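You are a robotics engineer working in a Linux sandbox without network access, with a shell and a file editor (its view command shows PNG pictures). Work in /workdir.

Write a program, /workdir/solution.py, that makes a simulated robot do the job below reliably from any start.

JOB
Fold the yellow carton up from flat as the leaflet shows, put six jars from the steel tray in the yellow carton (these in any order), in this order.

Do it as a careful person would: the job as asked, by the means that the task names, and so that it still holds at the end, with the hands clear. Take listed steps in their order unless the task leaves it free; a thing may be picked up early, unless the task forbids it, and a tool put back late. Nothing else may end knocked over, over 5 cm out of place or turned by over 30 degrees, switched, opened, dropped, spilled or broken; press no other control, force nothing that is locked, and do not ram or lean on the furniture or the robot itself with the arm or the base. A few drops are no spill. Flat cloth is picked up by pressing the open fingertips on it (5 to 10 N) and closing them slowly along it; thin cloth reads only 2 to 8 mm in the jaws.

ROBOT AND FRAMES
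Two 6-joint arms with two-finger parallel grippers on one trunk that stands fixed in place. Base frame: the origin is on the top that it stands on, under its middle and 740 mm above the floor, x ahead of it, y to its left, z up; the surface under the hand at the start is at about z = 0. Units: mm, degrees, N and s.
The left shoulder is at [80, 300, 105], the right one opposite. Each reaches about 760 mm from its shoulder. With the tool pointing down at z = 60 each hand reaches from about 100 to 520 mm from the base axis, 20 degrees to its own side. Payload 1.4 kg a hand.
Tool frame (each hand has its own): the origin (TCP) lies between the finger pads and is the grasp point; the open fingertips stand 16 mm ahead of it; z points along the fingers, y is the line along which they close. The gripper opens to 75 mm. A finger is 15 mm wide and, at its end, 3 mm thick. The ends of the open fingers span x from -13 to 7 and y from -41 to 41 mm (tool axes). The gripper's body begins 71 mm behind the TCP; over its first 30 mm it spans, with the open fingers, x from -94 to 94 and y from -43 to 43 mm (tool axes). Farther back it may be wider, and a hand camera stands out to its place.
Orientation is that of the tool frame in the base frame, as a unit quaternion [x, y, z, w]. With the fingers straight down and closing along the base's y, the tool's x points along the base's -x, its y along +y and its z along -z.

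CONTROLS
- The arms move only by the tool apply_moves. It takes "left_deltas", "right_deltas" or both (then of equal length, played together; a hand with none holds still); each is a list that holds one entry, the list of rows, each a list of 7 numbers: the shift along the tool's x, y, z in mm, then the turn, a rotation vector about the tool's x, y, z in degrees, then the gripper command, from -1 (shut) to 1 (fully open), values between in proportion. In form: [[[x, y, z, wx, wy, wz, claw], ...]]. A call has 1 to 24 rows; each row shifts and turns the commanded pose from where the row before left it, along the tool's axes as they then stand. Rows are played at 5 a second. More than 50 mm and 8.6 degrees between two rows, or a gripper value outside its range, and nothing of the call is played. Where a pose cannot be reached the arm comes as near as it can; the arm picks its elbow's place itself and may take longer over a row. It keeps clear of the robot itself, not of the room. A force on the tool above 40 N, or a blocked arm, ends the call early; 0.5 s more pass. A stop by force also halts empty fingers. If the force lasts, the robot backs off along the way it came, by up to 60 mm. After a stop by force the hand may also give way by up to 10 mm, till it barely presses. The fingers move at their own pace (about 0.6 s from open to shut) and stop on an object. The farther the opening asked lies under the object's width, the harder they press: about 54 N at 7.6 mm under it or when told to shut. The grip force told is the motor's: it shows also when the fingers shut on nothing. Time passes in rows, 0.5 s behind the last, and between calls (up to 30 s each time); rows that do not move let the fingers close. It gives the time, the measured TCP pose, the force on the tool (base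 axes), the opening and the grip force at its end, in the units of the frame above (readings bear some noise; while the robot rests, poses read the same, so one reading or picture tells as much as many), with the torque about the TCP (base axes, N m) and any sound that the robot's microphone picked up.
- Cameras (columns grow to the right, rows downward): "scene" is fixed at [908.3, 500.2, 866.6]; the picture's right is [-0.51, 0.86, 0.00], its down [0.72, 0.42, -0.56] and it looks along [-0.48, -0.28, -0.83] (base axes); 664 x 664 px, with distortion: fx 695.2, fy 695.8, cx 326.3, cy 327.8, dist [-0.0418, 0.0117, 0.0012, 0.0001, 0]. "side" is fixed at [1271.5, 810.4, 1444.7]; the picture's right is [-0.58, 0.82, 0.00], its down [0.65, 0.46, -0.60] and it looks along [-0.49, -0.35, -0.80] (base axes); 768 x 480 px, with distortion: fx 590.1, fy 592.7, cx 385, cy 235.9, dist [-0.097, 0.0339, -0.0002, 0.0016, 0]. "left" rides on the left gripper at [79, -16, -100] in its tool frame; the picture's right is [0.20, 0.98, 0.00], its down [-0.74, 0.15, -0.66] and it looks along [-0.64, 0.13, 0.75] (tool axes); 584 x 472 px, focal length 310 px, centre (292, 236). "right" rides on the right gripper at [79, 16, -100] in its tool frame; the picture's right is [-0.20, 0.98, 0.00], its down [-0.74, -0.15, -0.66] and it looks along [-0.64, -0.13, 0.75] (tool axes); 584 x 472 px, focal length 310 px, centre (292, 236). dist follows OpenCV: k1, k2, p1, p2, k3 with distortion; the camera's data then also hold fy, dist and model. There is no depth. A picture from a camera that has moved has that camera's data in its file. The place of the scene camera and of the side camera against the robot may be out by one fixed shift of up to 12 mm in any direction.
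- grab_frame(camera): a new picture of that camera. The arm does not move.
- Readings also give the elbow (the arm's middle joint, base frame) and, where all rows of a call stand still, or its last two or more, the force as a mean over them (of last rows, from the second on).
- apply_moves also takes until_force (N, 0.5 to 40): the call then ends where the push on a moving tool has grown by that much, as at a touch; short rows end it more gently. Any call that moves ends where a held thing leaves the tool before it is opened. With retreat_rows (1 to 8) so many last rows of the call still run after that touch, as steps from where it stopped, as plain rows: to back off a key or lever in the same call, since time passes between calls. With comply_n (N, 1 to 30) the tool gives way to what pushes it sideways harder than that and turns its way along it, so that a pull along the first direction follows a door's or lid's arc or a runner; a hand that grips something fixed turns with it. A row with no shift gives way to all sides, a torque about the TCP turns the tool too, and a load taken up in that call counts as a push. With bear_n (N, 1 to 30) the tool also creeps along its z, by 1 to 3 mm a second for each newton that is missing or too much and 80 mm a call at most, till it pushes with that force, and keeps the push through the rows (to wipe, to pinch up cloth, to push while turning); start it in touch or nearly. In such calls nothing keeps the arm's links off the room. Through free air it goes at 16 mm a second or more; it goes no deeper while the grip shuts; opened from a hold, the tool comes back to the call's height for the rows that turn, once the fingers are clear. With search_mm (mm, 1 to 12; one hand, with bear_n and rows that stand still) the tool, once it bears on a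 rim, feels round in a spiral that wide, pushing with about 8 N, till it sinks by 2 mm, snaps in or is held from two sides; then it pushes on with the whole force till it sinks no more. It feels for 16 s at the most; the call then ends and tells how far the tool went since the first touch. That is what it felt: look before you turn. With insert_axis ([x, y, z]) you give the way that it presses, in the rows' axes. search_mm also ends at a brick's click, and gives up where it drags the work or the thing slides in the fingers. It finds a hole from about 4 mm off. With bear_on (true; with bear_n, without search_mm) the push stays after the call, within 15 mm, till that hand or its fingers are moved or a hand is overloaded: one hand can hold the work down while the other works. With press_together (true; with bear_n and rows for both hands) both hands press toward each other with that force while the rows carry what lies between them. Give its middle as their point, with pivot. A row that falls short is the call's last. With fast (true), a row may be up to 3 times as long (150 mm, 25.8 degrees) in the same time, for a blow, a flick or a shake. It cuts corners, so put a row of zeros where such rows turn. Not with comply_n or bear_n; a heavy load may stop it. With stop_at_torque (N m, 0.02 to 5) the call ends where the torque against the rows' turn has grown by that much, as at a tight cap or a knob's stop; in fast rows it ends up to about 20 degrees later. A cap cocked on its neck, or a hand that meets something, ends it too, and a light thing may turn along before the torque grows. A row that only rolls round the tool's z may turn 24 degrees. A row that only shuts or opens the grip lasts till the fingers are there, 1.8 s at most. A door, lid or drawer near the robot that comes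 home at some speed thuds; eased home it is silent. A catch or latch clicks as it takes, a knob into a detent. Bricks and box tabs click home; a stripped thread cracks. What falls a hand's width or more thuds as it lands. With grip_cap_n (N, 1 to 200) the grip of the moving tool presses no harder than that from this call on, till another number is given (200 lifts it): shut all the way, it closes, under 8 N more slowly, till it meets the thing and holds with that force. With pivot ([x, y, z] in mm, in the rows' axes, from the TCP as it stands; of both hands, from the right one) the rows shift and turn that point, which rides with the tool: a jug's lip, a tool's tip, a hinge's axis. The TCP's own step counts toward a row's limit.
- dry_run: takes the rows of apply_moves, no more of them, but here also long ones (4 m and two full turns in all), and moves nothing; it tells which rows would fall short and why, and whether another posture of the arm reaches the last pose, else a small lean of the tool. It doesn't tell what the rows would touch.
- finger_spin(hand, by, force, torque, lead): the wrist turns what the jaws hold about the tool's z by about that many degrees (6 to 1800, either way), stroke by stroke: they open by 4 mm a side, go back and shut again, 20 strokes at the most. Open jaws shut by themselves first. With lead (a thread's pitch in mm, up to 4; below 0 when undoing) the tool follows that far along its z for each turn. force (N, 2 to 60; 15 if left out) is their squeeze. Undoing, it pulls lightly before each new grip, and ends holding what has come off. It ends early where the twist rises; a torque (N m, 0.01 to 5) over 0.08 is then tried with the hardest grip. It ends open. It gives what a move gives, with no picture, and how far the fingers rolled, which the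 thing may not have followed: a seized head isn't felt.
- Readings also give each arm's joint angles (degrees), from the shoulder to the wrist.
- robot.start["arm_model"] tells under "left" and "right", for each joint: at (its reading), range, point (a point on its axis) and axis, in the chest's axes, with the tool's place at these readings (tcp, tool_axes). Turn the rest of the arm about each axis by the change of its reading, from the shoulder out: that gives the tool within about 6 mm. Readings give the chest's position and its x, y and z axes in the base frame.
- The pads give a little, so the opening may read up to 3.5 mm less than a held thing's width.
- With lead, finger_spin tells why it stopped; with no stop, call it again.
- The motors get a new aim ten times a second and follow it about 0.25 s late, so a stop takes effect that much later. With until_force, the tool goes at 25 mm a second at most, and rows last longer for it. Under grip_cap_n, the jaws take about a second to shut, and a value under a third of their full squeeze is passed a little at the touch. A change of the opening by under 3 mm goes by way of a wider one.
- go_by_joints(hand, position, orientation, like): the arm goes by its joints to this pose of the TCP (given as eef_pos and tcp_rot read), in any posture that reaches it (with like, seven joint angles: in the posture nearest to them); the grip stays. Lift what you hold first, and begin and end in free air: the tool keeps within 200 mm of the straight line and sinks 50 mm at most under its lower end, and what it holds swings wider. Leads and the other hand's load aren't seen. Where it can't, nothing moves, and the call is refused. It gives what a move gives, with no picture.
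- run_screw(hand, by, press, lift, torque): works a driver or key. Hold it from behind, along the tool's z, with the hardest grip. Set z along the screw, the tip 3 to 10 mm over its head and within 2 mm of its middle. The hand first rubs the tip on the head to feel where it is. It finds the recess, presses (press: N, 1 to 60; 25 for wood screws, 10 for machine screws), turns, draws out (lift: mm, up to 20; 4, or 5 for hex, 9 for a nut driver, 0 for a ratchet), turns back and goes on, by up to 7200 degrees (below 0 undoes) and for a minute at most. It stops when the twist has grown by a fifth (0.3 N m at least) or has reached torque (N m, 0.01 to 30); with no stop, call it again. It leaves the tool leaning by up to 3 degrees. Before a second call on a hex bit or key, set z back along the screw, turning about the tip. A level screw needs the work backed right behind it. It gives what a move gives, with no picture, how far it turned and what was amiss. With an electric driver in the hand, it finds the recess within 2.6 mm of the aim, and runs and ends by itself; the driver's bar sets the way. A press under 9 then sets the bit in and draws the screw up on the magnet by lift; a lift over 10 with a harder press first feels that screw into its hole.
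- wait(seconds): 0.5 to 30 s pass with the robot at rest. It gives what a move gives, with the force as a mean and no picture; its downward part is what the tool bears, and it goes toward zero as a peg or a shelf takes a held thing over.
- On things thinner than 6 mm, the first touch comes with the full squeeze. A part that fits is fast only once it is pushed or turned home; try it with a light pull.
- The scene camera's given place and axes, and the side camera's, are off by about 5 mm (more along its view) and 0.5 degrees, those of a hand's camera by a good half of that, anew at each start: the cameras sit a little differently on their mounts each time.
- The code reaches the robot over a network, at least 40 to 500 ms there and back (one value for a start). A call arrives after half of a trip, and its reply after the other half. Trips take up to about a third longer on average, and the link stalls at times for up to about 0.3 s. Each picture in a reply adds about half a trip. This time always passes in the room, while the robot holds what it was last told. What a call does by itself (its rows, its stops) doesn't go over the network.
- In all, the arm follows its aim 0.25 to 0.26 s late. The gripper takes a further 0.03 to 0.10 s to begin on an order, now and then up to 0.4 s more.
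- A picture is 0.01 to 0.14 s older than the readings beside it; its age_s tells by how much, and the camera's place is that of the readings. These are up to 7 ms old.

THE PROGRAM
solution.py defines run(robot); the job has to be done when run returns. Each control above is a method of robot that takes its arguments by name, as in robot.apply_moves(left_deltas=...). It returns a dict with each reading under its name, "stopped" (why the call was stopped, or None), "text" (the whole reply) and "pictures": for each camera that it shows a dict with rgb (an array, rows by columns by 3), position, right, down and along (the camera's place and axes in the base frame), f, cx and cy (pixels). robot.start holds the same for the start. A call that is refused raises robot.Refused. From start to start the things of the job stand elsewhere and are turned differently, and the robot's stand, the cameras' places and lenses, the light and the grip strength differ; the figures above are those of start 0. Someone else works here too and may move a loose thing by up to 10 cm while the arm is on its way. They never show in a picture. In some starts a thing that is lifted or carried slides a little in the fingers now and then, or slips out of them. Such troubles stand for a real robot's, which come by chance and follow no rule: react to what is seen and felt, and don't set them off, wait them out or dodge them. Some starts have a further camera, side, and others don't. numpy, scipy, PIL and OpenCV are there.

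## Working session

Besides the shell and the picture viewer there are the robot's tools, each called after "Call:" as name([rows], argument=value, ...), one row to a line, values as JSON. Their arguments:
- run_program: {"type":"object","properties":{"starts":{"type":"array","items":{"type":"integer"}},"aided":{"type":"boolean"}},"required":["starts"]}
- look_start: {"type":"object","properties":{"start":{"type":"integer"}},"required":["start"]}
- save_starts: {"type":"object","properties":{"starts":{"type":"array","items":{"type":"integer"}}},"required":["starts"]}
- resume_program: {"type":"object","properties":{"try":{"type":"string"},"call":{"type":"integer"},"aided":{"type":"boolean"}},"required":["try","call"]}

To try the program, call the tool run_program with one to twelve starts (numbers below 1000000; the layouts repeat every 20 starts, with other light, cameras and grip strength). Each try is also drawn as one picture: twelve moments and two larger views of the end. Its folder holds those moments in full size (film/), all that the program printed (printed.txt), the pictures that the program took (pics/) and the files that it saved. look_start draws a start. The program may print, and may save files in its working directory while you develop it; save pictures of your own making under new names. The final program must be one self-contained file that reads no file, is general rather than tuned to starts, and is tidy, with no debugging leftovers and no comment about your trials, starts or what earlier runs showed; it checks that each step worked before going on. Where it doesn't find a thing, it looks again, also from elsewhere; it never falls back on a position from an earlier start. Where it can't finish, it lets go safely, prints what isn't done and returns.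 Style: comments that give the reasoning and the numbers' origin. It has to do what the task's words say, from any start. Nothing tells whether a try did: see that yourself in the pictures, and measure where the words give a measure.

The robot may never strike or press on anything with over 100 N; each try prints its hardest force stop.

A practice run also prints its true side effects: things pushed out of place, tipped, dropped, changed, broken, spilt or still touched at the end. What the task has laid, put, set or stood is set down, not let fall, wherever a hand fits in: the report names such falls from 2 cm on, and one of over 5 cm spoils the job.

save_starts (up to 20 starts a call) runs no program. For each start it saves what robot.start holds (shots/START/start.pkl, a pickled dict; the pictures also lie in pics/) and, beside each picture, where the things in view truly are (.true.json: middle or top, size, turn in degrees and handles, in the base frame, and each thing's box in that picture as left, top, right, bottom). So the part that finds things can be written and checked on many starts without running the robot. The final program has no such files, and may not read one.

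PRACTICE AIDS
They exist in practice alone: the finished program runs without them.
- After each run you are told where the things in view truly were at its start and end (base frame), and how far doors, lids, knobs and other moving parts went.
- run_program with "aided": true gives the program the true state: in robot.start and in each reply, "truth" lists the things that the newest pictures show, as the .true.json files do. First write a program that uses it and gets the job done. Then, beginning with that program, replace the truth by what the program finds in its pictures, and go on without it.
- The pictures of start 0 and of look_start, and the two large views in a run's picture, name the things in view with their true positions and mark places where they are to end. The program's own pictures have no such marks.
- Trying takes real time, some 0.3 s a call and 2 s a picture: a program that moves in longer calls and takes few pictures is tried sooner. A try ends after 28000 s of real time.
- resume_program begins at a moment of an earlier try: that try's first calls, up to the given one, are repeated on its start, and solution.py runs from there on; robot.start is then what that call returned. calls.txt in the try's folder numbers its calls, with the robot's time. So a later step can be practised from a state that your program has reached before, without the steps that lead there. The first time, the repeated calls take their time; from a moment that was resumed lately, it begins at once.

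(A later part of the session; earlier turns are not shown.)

```bash
cd /workdir && cat src/h_jars.py src/i_main.py
```

```text
# ---------------------------------------------------------------- the jars

GRIP_HEIGHT = 84  # over a jar's foot: on its lid and neck, so that it hangs upright
SLOTS = np.array([[u, v, 0] for u in (-78, 0, 78) for v in (-42, 42)], float)  # even room to walls and neighbours
EASY_REACH = 635  # further from the arm's axis, the hand lies so flat that its camera meets the carton's wall
SAG = 14  # a rising, loaded hand may truly be this much lower than its aim
JAR_HULL = np.array([[JAR_RADIUS * cos(a), JAR_RADIUS * sin(a), z - GRIP_HEIGHT] for a in range(0, 360, 45) for z in (0, 50)])
TRAY_RIM = np.vstack([np.linspace(a, b, 8) for a, b in zip(TRAY_CORNERS, np.roll(TRAY_CORNERS, 1, 0))])


def bearing(point):
    return angle(point[1] - BASE[1], point[0] - BASE[0])


def jar_way(spot, foot, heading, tilt, gap=0):
    """The grip on an upright jar whose foot is that high; the fingers lean out by tilt, toward heading."""
    out = rot(Z, heading) @ X
    return Way([*spot[:2], foot + GRIP_HEIGHT], tool(out * sin(tilt) - Z * cos(tilt), np.cross(Z, out)), gap)


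def end_grips(middles, axes, tilt, sign, back):
    """Grips on the lid end of jars in any poses. The fingers point to the foot, leaning by tilt toward the jar's own x."""
    R = axes @ tool(X * sin(tilt) - Z * cos(tilt), sign * Y)
    return middles + (GRIP_HEIGHT - 50) * axes[..., 2] - back * R[..., 2], R


def tray_stance(tips, sign):
    """Poses that put the shut tips there, leaning out no more than the reach asks, the camera to one side."""
    out = unit((tips - BASE) * [1, 1, 0])
    tilt = np.clip((radius(tips) - 430) * 0.225, 8, 62)[..., None]
    z, y = out * sin(tilt) - Z * cos(tilt), sign * (out * cos(tilt) + Z * sin(tilt))
    return tips - TIP * z, np.stack([np.cross(y, z), y, z], -1)


class Packer(Work):
    """Puts the jars in the finished carton."""

    def __init__(self, arm, eyes):
        super().__init__(arm, eyes)
        self.home = eyes.tray

    def pack(self):
        self.until(lambda: self.loading_rating(self.carton.place[None])[0][0] < 500,
                   lambda: self.carry(self.loading_rating), 4, "the carton is not set down where it can be filled")
        self.take_stock(tray=True)
        self.home = self.eyes.tray
        try:
            self.until(lambda: len(self.packed()) == 6, self.next_jar, 20, "not all six jars are in the carton")
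        finally:
            self.until(lambda: self.astray(self.eyes.tray) < 1, self.return_tray, 7, "the tray is not back in its place")

    def loading_rating(self, places):
        """Wholly on the table, clear of the arm's foot, and short of where the tray will be drawn to."""
        reaches = radius(self.eyes.jars) if len(self.eyes.jars) else np.array([EASY_REACH])
        limit = max(385, reaches.min() - max(0, reaches.max() - EASY_REACH) - 100)
        corners = placed(self.carton.panels()["floor",][0], places)
        faults = [2 * (corners[..., 1].max(1) - self.eyes.edge + 8), radius(corners).max(1) - limit,
                  225 - radius(placed(SLOTS, places)).min(1), 0.5 * (40 - self.table().room(self.carton.rim(), places))]
        return (np.maximum(faults, 0) ** 2).sum(0), np.zeros(len(places), int)

    def inside(self, place, half):
        """Which of the jars stand within that rectangle."""
        return Block(place, half).distance(np.c_[self.eyes.jars, np.zeros(len(self.eyes.jars))]) < -10

    def packed(self):
        return self.eyes.jars[self.inside(self.carton.place, (HALF_U, HALF_V))]

    def waiting(self):
        return self.eyes.jars[~self.inside(self.carton.place, (HALF_U, HALF_V))]

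    def take_stock(self, tray=False, doubt=False, expected=None):
        """Finds the carton and all the jars, and the tray if asked. Unless six jars are seen to stand,
        one of them where it is expected, the arm steps aside for another look, and then searches."""
        eyes = self.eyes

        def unsure():
            return doubt or len(eyes.jars) != 6 or (expected is not None and norm(eyes.jars - expected).min() > 25)

        doubt = doubt or len(eyes.fallen) > 0
        eyes.look(self.carton)
        if unsure():
            eyes.go(ASIDE[0])
            eyes.look(self.carton)
        if unsure():
            eyes.search()
        if tray:
            eyes.tray = find_tray(eyes.view, eyes.tray[:2], eyes.tray[2] + np.arange(-36, 37, 2), 135, self.waiting())

    def next_jar(self):
        eyes = self.eyes
        if len(eyes.jars) + len(eyes.fallen) != 6:  # a hidden jar may stand in a slot that looks free
            self.take_stock()
        for lie in eyes.fallen:
            if self.right_jar(lie):
                return
        waiting = self.waiting()
        if not len(waiting):
            raise Trouble("a jar has fallen where the hand cannot take it" if eyes.fallen else "a jar is not to be seen")
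        if self.inside(eyes.tray, TRAY).sum() == len(waiting) and radius(waiting).max() > EASY_REACH + 15:
            self.draw_tray(waiting)
        else:
            self.move_jar(waiting[radius(waiting).argmin()])

    # ------------------------------------------------------------ the tray, whose far jars are out of reach

    def slide_tray(self, price):
        """One straight push of a fingertip on the tray's rim, from inside or from outside."""
        arm, eyes = self.arm, self.eyes
        fixed = Table(eyes.edge, eyes.table(False).blocks[:2] + self.carton.walls() + [TURRET])
        jars = Table(eyes.edge, eyes.table(False).blocks[2:] + [POLE])
        rim = [(np.array([u, side * TRAY[1], 4]), side * Y) for side in SIDES for u in (-115, -65, -43, -20, 0, 20, 43, 65, 115)]
        rim += [(np.array([side * TRAY[0], v, 4]), side * X) for side in SIDES for v in (-70, -22, 0, 22, 70)]
        spots = [(spot - 6 * out, out) for spot, out in rim] + [(spot - 2 * out, -out) for spot, out in rim]  # it slopes
        spots += [(corner - 7 * np.sign(corner) + 4 * Z, unit(np.sign(corner))) for corner in TRAY_CORNERS]

        def stances(track, tips):
            """The side for the camera that lets the hand go farthest; and its room at each tip."""
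            options, back = [], rot(Z, eyes.tray[2] - track[:, 2])  # the jars ride along with the tray
            for sign in SIDES:
                p, R = tray_stance(tips, sign)
                riding = np.einsum("nij,nj->ni", back, p - track * [1, 1, 0]) + eyes.tray * [1, 1, 0]
                options.append((sign, np.min([3 * ease(arm, p, R)[1], fixed.hand_room(p, R), fixed.clearance(tips) - 8,
                                              jars.hand_room(riding, back @ R, np.vstack([BALLS, FLANKS]), -99)], 0)))
            return max(options, key=lambda option: (np.append(option[1] < 7, True).argmax(), option[1].min()))

        def inside(tips, inward):
            return inward[:2] @ (tips[0, :2] - eyes.tray[:2]) > 0

        def path(tips, inward):
            return run_up(tips, inward, 12 if inside(tips, inward) else 24)  # the rim is seen to about 10 mm

        def room(track):
            rims = placed(TRAY_RIM, track)
            return np.minimum.accumulate(np.minimum(fixed.clearance(rims).min(1), eyes.edge + 30 - rims[..., 1].max(1)))

        def blocked(track, tips, inward):
            if radius(tips[0]) > 715:
                return np.ones(len(track), bool)
            spare = room(track)
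            return (spare < min(0, spare[0] - 3)) | (stances(track, path(tips, inward))[1] < 7)

        track, tips, inward = plan_shove(eyes.tray, spots, 90, blocked,
                                         lambda track: price(track) + np.maximum(0, 22 - room(track)) ** 2 / 3)
        sign = stances(track, path(tips, inward))[0]

        def check():
            seen = find_tray(eyes.masked(eyes.snap()), eyes.tray[:2], eyes.tray[2] + np.arange(-24, 25, 3), 110, self.waiting())
            if apart(seen, eyes.tray, 80) > 25:
                self.take_stock(tray=True)
                raise Trouble("the tray has been moved")

        # The tip bears on the tray's floor or on the table, so that it cannot ride up over the rim.
        # Pushing away from the arm it digs in by itself, like a pole, and would jam if it were pressed down too.
        down, drag = (5, 1.5) if inside(tips, inward) else (2, 3)
        down *= 1 - 1.2 * max(0, unit(tips[-1] - tips[0]) @ unit(tips[0] - BASE))
        self.shove(path(tips, inward)[0], tips[0], tips[-1], lambda tip: Way(*tray_stance(tip, sign), 0),
                   down, drag + 0.6 * len(self.waiting()), check)
        eyes.tray = track[len(track) * 3 // 5]  # it is sought round here, whether it has gone all the way or not
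        self.take_stock(tray=True)

    def draw_tray(self, jars):
        tray = self.eyes.tray
        own = np.c_[jars - tray[:2], np.zeros(len(jars))] @ rot(Z, tray[2])
        self.slide_tray(lambda track: 10 * np.maximum(0, radius(placed(own, track)).max(1) - EASY_REACH + 10) +
                        wrap(track[:, 2] - self.home[2]) ** 2 / 2)

    def astray(self, places):
        """How far the tray is from its own place. Under 1 is about half of what the task allows: 26 mm and 15 degrees."""
        return np.hypot(norm((places - self.home)[..., :2]) / 26, wrap(places[..., 2] - self.home[2]) / 15)

    def return_tray(self):
        self.take_stock(tray=True)
        if self.astray(self.eyes.tray) >= 1:
            self.slide_tray(lambda track: 260 * self.astray(track))

    # ------------------------------------------------------------ one jar

    def rooms(self, table, p, R, gap):
        """The room (mm, or 3 for each degree to a joint's limit) that the hand has in these poses."""
        half = max(gap, 53) / 2 + 4
        fingers = np.array([(x, side * half, z, 4) for side in SIDES for x, z in ((4, 12), (-6, 12), (4, -20), (-30, -20))])
        return np.minimum(3 * ease(self.arm, p, R)[1], table.hand_room(p, R, np.vstack([BALLS, fingers])))

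    def room(self, table, ways, loaded=False):
        """The least room along these waypoints."""
        p, R = np.array([way.p for way in ways]), np.array([way.R for way in ways])
        room = self.rooms(table, p, R, ways[0].gap).min()
        return min(room, table.clearance(p[:, None] + JAR_HULL - SAG * Z).min()) if loaded else room

    def passage(self, table, tilt, jar, heading, slot, final):
        """The way from just over the jar's place to over its slot, as low as the things between allow; and its room."""
        options = []
        lifted = jar - 14 * unit(jar - BASE[:2])
        for (foot, last), climb in itertools.product(((92, 76), (80, 76), (136, 124), (124, 124)), (0.25, 0.45, 0.7)):
            ways = [jar_way(lifted + (slot - lifted) * share, np.interp(share, (0, climb, 0.8, 1), (40, foot, foot, last)),
                            heading + (final - heading) * share, tilt) for share in np.linspace(0, 1, 13)]
            options.append((min(15, self.room(table, ways, True)), ways))
        return max(options, key=lambda option: option[0])

    def free_slots(self):
        """The empty places in the carton, the near ones first, each shifted a little away from jars that crowd it."""
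        shifts = np.array([[u, v, 0] for u in range(-10, 11, 2) for v in range(-10, 11, 2)])
        slots = []
        for slot in SLOTS:
            spots = self.carton.world(slot + shifts)[:, :2]
            to_walls = ([HALF_U - 9, HALF_V - 2] - abs(slot + shifts)[:, :2]).min(1) - JAR_RADIUS
            to_jars = self.eyes.table(False).clearance(np.c_[spots, np.zeros(len(spots))]) - JAR_RADIUS
            best = (np.minimum(np.minimum(to_walls + 12, to_jars), 25) - 0.2 * norm(shifts)).argmax()
            slots += [spots[best]] * bool(to_jars[best] > 8)
        return sorted(slots, key=radius)

    def nearer_spots(self, jar):
        """Places on the tray that other jars have left, nearer to the arm than this jar."""
        spots = placed(TRAY_JARS, self.eyes.tray[None])[0]
        free = (self.eyes.table(False).clearance(spots) > JAR_RADIUS + 17) & (radius(spots) < radius(jar) - 30)
        return sorted(spots[free, :2], key=radius)

    def plan_jar(self, jar, slots):
        """The room that the best plan leaves; the grip, the way to one of the slots, and the pose that sets the jar down."""
        table = self.eyes.table(but=jar).plus(self.carton.walls() + [TURRET])
        foot = JAR_TOP - 100 if Block(self.eyes.tray, TRAY).distance(np.r_[jar, 0]) < 0 else 0
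        best = -4, None  # as a last resort a finger may brush a neighbour
        for tilt in range(15, 61, 5):
            grips = [(jar_way(jar, foot, bearing(jar) + turn, tilt, 75), bearing(jar) + turn) for turn in (0, -15, 15, -30, 30)]
            rooms = [min(12, self.room(table, [grip.but(back=back) for back in (0, 35, 70)] + [grip.but(15 * Z)])) for grip, _ in grips]
            (grip, heading), grip_room = grips[np.argmax(rooms)], max(rooms)
            # Near slots are filled first, with the near jars, which allow the most upright hand.
            for slot in slots * bool(grip_room > best[0]):
                sets = [(jar_way(slot, CARD, bearing(slot) + turn, tilt, 66), bearing(slot) + turn)
                        for turn in (0, -10, 10, -20, 20, -35, 35, -50, 50)]
                rooms = [min(10, self.room(table, [way, way.but(40 * Z), way.but(20 * Z, back=50)])) for way, _ in sets]
                down, final = sets[np.argmax(rooms)]
                if max(rooms) > best[0]:
                    room, ways = self.passage(table, tilt, jar, heading, slot, final)
                    if min(room, grip_room, max(rooms)) > best[0]:
                        best = min(room, grip_room, max(rooms)), (grip, ways, down)
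                if best[0] >= 8:
                    return best
        return best

    def has_jar(self):
        return self.arm.aim_gap < 20 and 44 < self.arm.gap < 60  # a lid reads 50 mm in the jaws

    def sag(self):
        """By how much the soft arm rests off its aim."""
        return np.clip(self.arm.aim.p - self.arm.now.p, -12, 12)

    def take(self, above, grip):
        """Goes in and shuts the fingers; gives the aim that holds them at the grip."""
        arm, near = self.arm, grip.but(back=35)
        arm.play(arm.glide(above, near))
        there = arm.feasible(grip.but(self.sag()))
        arm.play(arm.glide(near, there, 12) + [there] + [there.but(gap=0)] * 3)
        return there.but(gap=0)

    def set_down(self, way, anyhow=False):
        """Lowers the jar and lets go of it; but not if it has come to stand on something else."""
        arm, seated = self.arm, way.but(self.sag(), gap=0)
        softly = [seated.but(4 * Z), seated.but(force=-4 * Z)]
        arm.play(arm.glide(arm.aim, seated.but(12 * Z), 20) + [arm.feasible(way) for way in softly])
        if not self.has_jar() or (arm.now.p[2] > way.p[2] + 18 and not anyhow):
            return False
        here = arm.now.but(gap=66)
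        arm.play([here] * 3 + arm.glide(here, arm.eased(here.but(25 * Z, back=55)), 15), insist=True)
        return True

    def move_jar(self, jar):
        arm, eyes = self.arm, self.eyes
        room, plan = self.plan_jar(jar, self.free_slots())
        if room < 6:  # taken again from nearer by, the jar allows a more upright hand
            room, plan = max((room, plan), self.plan_jar(jar, self.nearer_spots(jar)), key=lambda option: option[0])
        if plan is None:
            raise Trouble("a jar is out of reach")
        grip, passage, down = plan
        above = arm.eased(grip.but(20 * Z, back=70))
        arm.play(arm.route(above, 130) + [above] * 2)
        if not eyes.sees_lid(jar):
            self.take_stock(tray=True, doubt=True)
            if not np.any(norm(eyes.jars - jar) < 6):
                raise Trouble("a jar has been moved")
            arm.play(arm.route(above, 130))
        there = self.take(above, grip)
        path = [arm.feasible(way) for way in [there.but(14 * Z)] + [way.but((there.p - grip.p) * Z) for way in passage]]
        if not (self.has_jar() and arm.play(path) and self.has_jar() and eyes.in_place() and self.set_down(down)):
            if self.has_jar():  # the way is barred, the carton moved or the slot taken, so the jar goes back
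                arm.play(path[np.argmin([norm(way.p - arm.now.p) for way in path]):0:-1])
                self.set_down(grip, anyhow=True)
            arm.withdraw()
        self.take_stock(expected=down.p[:2])

    # ------------------------------------------------------------ a jar that has fallen over

    def plan_righting(self, lie):
        """A grip on the jar, and a free spot where the same grip stands it up. The hand can lean by some 70 degrees
        there, so it must take the jar leaning toward its foot. Failing that, the jar is laid down nearer and turned."""
        eyes, (middle, axes) = self.eyes, jar_pose(lie)
        corners = placed(TRAY_CORNERS * 0.97, eyes.tray[None])[0, :, :2]
        rims = [Block([*(a + b) / 2, angle(*(b - a)[::-1])], (norm(b - a) / 2, 0), 4, RIM)
                for a, b in zip(corners, np.roll(corners, 1, 0))]
        table = eyes.table(False, lie[:2]).plus(self.carton.walls() + rims + [TURRET])
        lies = np.mgrid[200:620:20, 40:eyes.edge - 55:20, 0:360:15, 0:91:90].reshape(4, -1).T
        middles, goals = jar_pose(lies)
        ends = (middles[:, None] + [[-30], [0], [30]] * goals[:, None, :, 2]) * [1, 1, 0]
        spare = table.plus([Block(self.carton.place, (HALF_U, HALF_V), 15)]).clearance(ends).min(1) - JAR_RADIUS
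        handy = (radius(lies) < 550) & (cos(lies[:, 2] - bearing(lies.T)) < 0.2)  # the lid does not point away from the arm
        upright, laid = (np.flatnonzero((spare > 10) & kind) for kind in (lies[:, 3] > 0, (lies[:, 3] == 0) & handy))
        some = np.r_[upright, laid, laid]
        rolls = np.r_[0 * upright, np.repeat((-12, 12), len(laid))]
        goals, merits = (middles[some], goals[some] @ rot(Z, rolls)), np.minimum(spare[some], 40) / 10 + lies[some, 3] / 6

        def rooms(p, R, gap):
            return np.min([self.rooms(table, at, R, gap) for at in (p, p + 40 * Z, p - 45 * R[..., 2] + 10 * Z)], 0)

        best = -np.inf, None
        for tilt, sign, back in itertools.product(range(20, 141, 10), SIDES, (0, 7)):
            p, R = end_grips(middle, axes @ rot(Z, np.arange(-40, 41, 5)), tilt, sign, back)
            taking = np.minimum(rooms(p, R, 66), 9) - 0.01 * abs(np.arange(-40, 41, 5))
            grip = Way(p[taking.argmax()], R[taking.argmax()], 66 + np.clip(2 * taking.max(), 0, 9))
            if taking.max() > -10 and taking.max() - back / 3 + merits.max(initial=-np.inf) > best[0]:
                p, R = end_grips(*goals, tilt, sign, back)
                setting = rooms(p, R, 66)
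                scores = np.where(setting > 3, np.minimum(setting / 2, taking.max()) - back / 3 + merits, -np.inf)
                if scores.max() > best[0]:
                    best = scores.max(), (grip, Way(p[scores.argmax()], R[scores.argmax()], 66))
        return best[1]

    def right_jar(self, lie):
        """Tries to stand the jar up; False if there is no way to."""
        arm, plan = self.arm, self.plan_righting(lie)
        if plan is None:
            return False
        grip, down = plan
        above = arm.eased(grip.but(20 * Z, back=70))
        arm.play(arm.route(arm.eased(above.but(max(0, 125 - lowest(above)) * Z)), 130))
        arm.play(arm.glide(arm.aim, above))
        there = self.take(above, grip)
        lifted, over = (arm.eased(way.but((235 - way.p[2]) * Z, gap=0)) for way in (there, down))  # clear of standing jars
        if self.has_jar() and arm.play(arm.glide(there, lifted)) and arm.play(arm.route(over, 125)):
            arm.play(arm.glide(over, down.but(45 * Z, gap=0)))
            self.set_down(down, anyhow=True)
        arm.withdraw()
        self.take_stock()
        return True

def run(robot):
    arm = Arm(robot)
    eyes = Eyes(arm)
    stage = "The carton is not folded and the jars are not in it"
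    try:
        eyes.survey()
        Folder(arm, eyes).fold()
        stage = "The carton is folded, but the job is not finished"
        Packer(arm, eyes).pack()
    except (Trouble, robot.Refused) as trouble:
        print(f"{stage}: {trouble}.")
        arm.withdraw()
```

```bash
cd /workdir && cat src/a_kin.py src/b_arm.py src/c_box.py
```

```text
import itertools
import re

import cv2
import numpy as np
from scipy import ndimage, optimize, sparse
from scipy.sparse import csgraph
from scipy.spatial.transform import Rotation

X, Y, Z = np.eye(3)


class Trouble(Exception):
    """A step could not be done; the message says which."""


# ---------------------------------------------------------------- geometry

def sin(deg):
    return np.sin(np.radians(deg))


def cos(deg):
    return np.cos(np.radians(deg))


def angle(y, x):
    return np.degrees(np.arctan2(y, x))


def wrap(deg):
    return (deg + 180) % 360 - 180


def norm(v):
    return np.linalg.norm(v, axis=-1)


def unit(v):
    v = np.asarray(v, float)
    return v / norm(v)[..., None]


def rot(axis, deg):
    """Rotation matrices about one axis, for one angle or an array of them."""
    x, y, z = unit(axis)
    k = np.array([[0, -z, y], [z, 0, -x], [-y, x, 0]])
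    a = np.radians(np.asarray(deg, float))[..., None, None]
    return np.eye(3) + np.sin(a) * k + (1 - np.cos(a)) * (k @ k)


def rotvec(R):
    return np.degrees(Rotation.from_matrix(R).as_rotvec())


def from_rotvec(w):
    return Rotation.from_rotvec(np.radians(w)).as_matrix()


def tool(z, y):
    """The tool's axes for fingers that point along z and close along y."""
    z = unit(z)
    y = unit(y - z * np.dot(y, z))
    return np.column_stack([np.cross(y, z), y, z])


def span(a, b, step):
    """Even steps from a (left out) to b, none longer than step."""
    return np.linspace(a, b, max(1, int(np.ceil(abs(b - a) / step))) + 1)[1:]


# ---------------------------------------------------------------- kinematics
# Lengths and ranges of the left arm, as robot.start["arm_model"] gives them.
# Its third joint never moves and is left out here.

BASE = np.array([60., 300, 0])
UPPER_ARM, FOREARM, ELBOW_BEND = 264, np.hypot(245, 60), angle(60, 245)
WRIST_TO_TCP = np.array([44, 0, 166.3])
Q_MIN = np.array([-148, -88, ELBOW_BEND + 12, -88, 2, -118.])  # elbow kept off the stretched pose
Q_MAX = np.array([173, 118, 175, 88, 178, 118.])
DOWN = np.diag([-1., 1, -1])
CAMERA = np.array([79., -16, -100])  # the hand's camera, in tool axes
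TIP = 16  # the fingertips stand this far ahead of the TCP
STIFFNESS = np.array([80, 80, 80, 20, 10, 10.])  # N m/rad, from the arm's give under a known force


def radius(points):
    """The distance from the arm's upright axis."""
    return norm(points[..., :2] - BASE[:2])


def chain(q):
    """TCP place and axes, and each joint's point and axis."""
    r1 = rot(Z, -q[0])
    shoulder = BASE + r1 @ [20, 0, 105]
    elbow = shoulder + r1 @ rot(Y, q[1]) @ [0, 0, UPPER_ARM]
    fore = elbow + r1 @ rot(Y, q[1] + q[2] - 90) @ [245, 0, 60]
    r4 = r1 @ rot(Y, q[1] + q[2] + q[3] - 180)
    wrist = fore + r4 @ [0, 0, -74]
    r5 = r4 @ rot(X, q[4] - 90)
    R = r5 @ rot(Z, q[5]) @ DOWN
    points = np.array([BASE, shoulder, elbow, fore, wrist, wrist])
    axes = np.array([-Z, r1[:, 1], r1[:, 1], r1[:, 1], r4[:, 0], r5[:, 2]])
    return wrist + R @ WRIST_TO_TCP, R, points, axes


def forward(q):
    return chain(q)[:2]


def inverse(p, R):
    """Joint angles (elbow up) for one pose or arrays of poses; NaN out of reach."""
    x, y, z = np.moveaxis(p - R @ WRIST_TO_TCP - BASE, -1, 0)
    out = np.hypot(x, y)
    # The tool's axes as seen along and across the arm's own plane.
    along = (x * R[..., 0, 2] + y * R[..., 1, 2]) / out
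    across = (x[..., None] * R[..., 1, :] - y[..., None] * R[..., 0, :]) / out[..., None]
    pitch = angle(along, R[..., 2, 2]) % 360
    r, h = out - 20 - 74 * sin(pitch), z - 105 - 74 * cos(pitch)
    c = (r * r + h * h - UPPER_ARM ** 2 - FOREARM ** 2) / (2 * UPPER_ARM * FOREARM)
    bend = np.degrees(np.arccos(np.where(abs(c) <= 1, c, np.nan)))
    q2 = angle(r, h) - angle(FOREARM * sin(bend), UPPER_ARM + FOREARM * cos(bend))
    q3 = bend + ELBOW_BEND
    q5 = 90 + np.degrees(np.arcsin(np.clip(across[..., 2], -1, 1)))
    return np.stack([-angle(y, x), q2, q3, pitch - q2 - q3, q5, angle(-across[..., 0], across[..., 1])], -1)


def margin(q):
    """Degrees left to the nearest joint limit."""
    return np.nan_to_num(np.minimum(q - Q_MIN, Q_MAX - q).min(-1), nan=-99)


def give(q, force, at):
    """How far the soft joints must be led on for the arm to press with that force there."""
    _, _, points, axes = chain(q)
    return np.degrees((np.cross((at - points) / 1000, force) * axes).sum(1) / STIFFNESS)


# ---------------------------------------------------------------- the arm

class Way:
    """A waypoint: TCP place and axes, opening, and the force to press with at the fingertips."""

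    def __init__(self, p, R, gap=None, force=None):
        self.p, self.R, self.gap, self.force = np.array(p, float), R, gap, force

    def but(self, shift=(0, 0, 0), back=0, gap=None, force=None):
        return Way(self.p + shift - back * self.R[:, 2], self.R, self.gap if gap is None else gap, force)


def at_tip(tip, R, gap, side=0, force=None):
    """The waypoint that puts one fingertip (side: its sign on the tool's y; 0: their middle) there."""
    return Way(tip - R @ [0, side * gap / 2, TIP], R, gap, force)


class Arm:
    """The left arm, moved in true coordinates: its readings corrected by the joints' zero errors."""

    def __init__(self, robot):
        self.robot = robot
        self.zero, self.shift, self.clicks = np.zeros(6), np.zeros(3), 0
        self.read(robot.start)
        self.aim_q, self.aim_gap = self.q, 75

    def read(self, reply):
        self.reply = reply
        self.q = inverse(np.array(reply["left_eef_pos"], float), Rotation.from_quat(reply["left_tcp_rot"]).as_matrix())
        self.gap = reply["left_finger_gap"]
        self.force = np.array(reply["left_contact_force"], float)
        self.clicks += reply.get("text", "").count("click")

    def pose(self, q):
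        p, R = forward(q + self.zero)
        return Way(p + self.shift, R)

    @property
    def now(self):
        return self.pose(self.q)

    @property
    def aim(self):
        return self.pose(self.aim_q)

    def joints(self, p, R):
        return inverse(p - self.shift, R) - self.zero

    def eased(self, way):
        """The wrist cannot point down high up or far out: lean the fingers outward till it can.
        Failing that, the nearest pose that the joints allow."""
        out = unit((way.p - BASE) * [1, 1, 0])
        leans = rot(np.cross(out, Z), np.arange(0, 70, 2)) @ way.R
        for pull in (0, 25, 50, 100):
            q = self.joints(way.p - pull * out, leans)
            k = np.minimum(margin(q), 1.5).argmax()
            if margin(q[k]) > -30:
                break
        else:
            raise Trouble("a pose is out of the arm's reach")
        return self.pose(np.clip(q[k], Q_MIN + 1, Q_MAX - 1)).but(gap=way.gap)

    def feasible(self, way):
        return way if margin(self.joints(way.p, way.R)) > 0 else self.eased(way)

    def play(self, ways, insist=False, **options):
        """Goes through the waypoints, joint by joint between them. False if the robot stopped early.
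        With insist it goes on where it only stopped because card slid in the jaws."""
        rows, q0, gap = [], self.aim_q, self.aim_gap
        for index, way in enumerate(ways):
            q = self.joints(way.p, way.R)
            if margin(q) < -3:
                raise Trouble("a pose is out of the arm's reach")
            if way.force is not None:
                q = q + give(q + self.zero, way.force, way.p + TIP * way.R[:, 2] - self.shift)
            q = np.clip(q, Q_MIN + 0.4, Q_MAX - 0.4)
            gap = gap if way.gap is None else float(np.clip(way.gap, 0, 75))
            for n in itertools.count(1):
                qs = np.linspace(q0, q, n + 1)
                poses = [forward(x) for x in qs]
                steps = [np.r_[Ra.T @ (pb - pa), rotvec(Ra.T @ Rb)] for (pa, Ra), (pb, Rb) in zip(poses, poses[1:])]
                if all(norm(s[:3]) < 45 and norm(s[3:]) < 8.55 for s in steps):  # a row's limits
                    break
            rows += [([*map(float, s), gap / 37.5 - 1], x, gap, index) for s, x in zip(steps, qs[1:])]
            q0 = q
        for i in range(0, len(rows), 24):
            part = rows[i:i + 24]
            _, self.aim_q, self.aim_gap, _ = part[-1]
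            self.read(self.robot.apply_moves(left_deltas=[[row[0] for row in part]], **options))
            text = self.reply["text"]
            if self.reply["stopped"] or "out of reach" in text:
                row = re.search(r"in row (\d+)", text)
                _, _, self.aim_gap, index = part[min(int(row[1]), len(part)) - 1 if row else -1]
                self.aim_q = self.q  # the robot has dropped the rest of the command
                return insist and "left the tool" in text and self.play(ways[index:], True, **options)
        return True

    def line(self, a, b, step=25, turn=8):
        """Waypoints along the straight line from a to b."""
        w = rotvec(a.R.T @ b.R)
        n = int(max(1, np.ceil(norm(b.p - a.p) / step), np.ceil(norm(w) / turn)))
        return [Way(a.p + (b.p - a.p) * k / n, a.R @ from_rotvec(w * k / n), b.gap, b.force) for k in range(1, n + 1)]

    def glide(self, a, b, step=25):
        """As line, for free air, where a waypoint may be eased."""
        return [self.feasible(way) for way in self.line(a, b, step)]

    def route(self, goal, clear):
        """Waypoints to the goal, joint by joint, with the whole hand at least `clear` high on the way."""
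        start = self.aim
        qs = np.linspace(self.aim_q, self.joints(goal.p, goal.R), 40)
        if np.isnan(qs).any():
            raise Trouble("a pose is out of the arm's reach")
        ways, last, gap = [], start, None
        for q in qs[1:-1]:
            way = self.pose(q)
            free = min(norm((way.p - start.p)[:2]), norm((way.p - goal.p)[:2]))
            free += 0.5 * min(norm(rotvec(start.R.T @ way.R)), norm(rotvec(goal.R.T @ way.R)))
            low = min(lowest(start), lowest(goal))
            way.p[2] += max(0, min(clear, low + 2 * free) - lowest(way))
            if lowest(way) > clear - 15 or len(ways) > 20:
                gap = goal.gap  # not before the fingers are out from among things
            ways.append(self.eased(way.but(gap=gap)))
        kept = []
        for way, ahead in zip(ways, ways[1:] + [goal]):
            if norm(ahead.p - last.p) > 44 or norm(rotvec(last.R.T @ ahead.R)) > 8.4:
                kept.append(way)
                last = way
        return kept + [goal]

    def withdraw(self):
        """Opens the fingers and draws them back and up, out of whatever they were at."""
        here = self.now.but(gap=min(75, self.gap + 30))
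        back = self.eased(here.but(back=50 * (lowest(here) < 110)))
        up = self.eased(back.but(max(0, 110 - lowest(back)) * Z))
        self.play([here, here] + self.glide(here, back) + self.glide(back, up), insist=True, grip_cap_n=200)

    def wait(self, seconds):
        self.read(self.robot.wait(seconds=seconds))


# The corners of the open fingertips and of the gripper's body, in tool axes, as the task gives them.
HAND = np.array([[x, y, TIP] for x in (-13, 7) for y in (-41, 41)] +
                [[x, y, -71] for x in (-94, 94) for y in (-43, 43)], float)


def lowest(way):
    return way.p[2] + (HAND @ way.R[2]).min()


# ---------------------------------------------------------------- the carton
# Its frame: origin under the floor's middle, u along the long side, v across, z up.
# The blank's measures (mm) are read off pictures of it lying flat.

CARD = 3
HALF_U, HALF_V = 130.5, 91.5  # the floor, to its creases
WALL, EAR_ROOT, EAR = 52.9, 127.3, 87.3  # a long wall's height and half length; an ear's length
OUTER, TOP, INNER = 53.5, 7, 50.6  # an end: outer wall, the strip on top, inner wall without its tabs
SIDES = (1, -1)
# Each panel's outline: along its crease, and away from it.
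OUTLINES = {
    "wall": [(-EAR_ROOT, 0), (EAR_ROOT, 0), (EAR_ROOT, WALL), (-EAR_ROOT, WALL)],
    "ear": [(2.9, 0), (50.5, 0), (46.5, 63), (35.5, EAR), (2.9, EAR)],
    "outer": [(-92.7, 0), (92.7, 0), (92.7, OUTER), (-92.7, OUTER)],
    "top": [(-90, 0), (90, 0), (90, TOP), (-90, TOP)],
    "inner": [(-89, 0), (89, 0), (86.5, INNER), (-86.5, INNER)],
}
TAB = [(32, INNER), (65, INNER), (65, INNER + 3), (32, INNER + 3)]
CREASES = ([("wall", v) for v in SIDES] + [("ear", u, v) for u in SIDES for v in SIDES] +
           [(name, u) for u in SIDES for name in ("outer", "top", "inner")])


class Hinge:
    """A crease in the carton's frame: a point on it, its direction, and the way the unfolded flap
    points (out) and folds to (up)."""

    def __init__(self, point, along, out, up):
        self.point, self.along, self.out, self.up = np.array(point, float), along, out, up

    def flap(self, deg):
        """The flap's direction and its inner face's normal when folded by deg."""
        return self.out * cos(deg) + self.up * sin(deg), self.up * cos(deg) - self.out * sin(deg)

    def next(self, deg, length):
        """The parallel crease at the far side of the flap."""
        out, up = self.flap(deg)
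        return Hinge(self.point + length * out, self.along, out, up)

    def grip(self, deg, radius, place, sign, pitch, gap=0):
        """Fingers astride the flap, their tips `radius` from the crease and `place` along it.
        They may lean along the crease by pitch; sign tells which finger is inside."""
        out, up = self.flap(deg)
        R = tool(self.along * sin(pitch) - out * cos(pitch), sign * up)
        return at_tip(self.point + place * self.along + radius * out, R, gap)


class Carton:
    """Where the carton lies and how far each crease is folded."""

    def __init__(self, x, y, yaw, folds=None):
        self.place = np.array([x, y, yaw], float)
        self.folds = dict(folds or dict.fromkeys(CREASES, 0.))

    def moved(self, place=None, folds=()):
        return Carton(*(self.place if place is None else place), {**self.folds, **dict(folds)})

    def world(self, points):
        return np.asarray(points, float) @ rot(Z, self.place[2]).T + [*self.place[:2], 0]

    def ways(self, ways):
        """Waypoints in the carton's frame, turned into the base frame."""
        R = rot(Z, self.place[2])
        return [Way(self.world(w.p), R @ w.R, w.gap, None if w.force is None else R @ w.force) for w in ways]

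    def hinge(self, crease):
        name, side = crease[:2]
        if name == "wall":
            return Hinge([0, side * HALF_V, CARD / 2], X, side * Y, Z)
        if name == "ear":
            wall = ("wall", crease[2])
            hinge = self.hinge(wall)
            out, up = hinge.flap(self.folds[wall])
            return Hinge(hinge.point + side * EAR_ROOT * X, out, side * X, up)
        if name == "outer":
            return Hinge([side * HALF_U, 0, CARD / 2], Y, side * X, Z)
        below, length = (("outer", side), OUTER) if name == "top" else (("top", side), TOP)
        return self.hinge(below).next(self.folds[below], length)

    def panels(self):
        """Each panel's corners, in the middle of the card, and its inner face's normal."""
        floor = [[u * HALF_U, v * HALF_V, CARD / 2] for u, v in ((1, 1), (-1, 1), (-1, -1), (1, -1))]
        panels = {("floor",): (np.array(floor), Z)}
        for crease in CREASES:
            hinge = self.hinge(crease)
            out, up = hinge.flap(self.folds[crease])
            panels[crease] = hinge.point + np.array(OUTLINES[crease[0]]) @ [hinge.along, out], up
            for v in SIDES * (crease[0] == "inner"):
                panels["tab", crease[1], v] = hinge.point + np.array(TAB) @ [v * hinge.along, out], up
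        return panels

    def rim(self):
        """Points along the edges of the flaps, which hem in the floor, at most 45 mm apart."""
        points = np.vstack([np.linspace(a, b, int(norm(b - a) / 45) + 2)[1:]
                            for name, (corners, _) in self.panels().items() if name[0] not in ("floor", "top", "tab")
                            for a, b in zip(corners, np.roll(corners, 1, 0))])
        return points[np.sort(np.unique(np.round(points / [14, 14, 30]), axis=0, return_index=True)[1])]

    def walls(self):
        """The finished carton's four walls."""
        return ([Block([*self.world([0, v * HALF_V, 0])[:2], self.place[2]], (HALF_U, 0), 3, 57) for v in SIDES] +
                [Block([*self.world([u * (HALF_U - 3), 0, 0])[:2], self.place[2]], (0, HALF_V), 6, 57) for u in SIDES])
```

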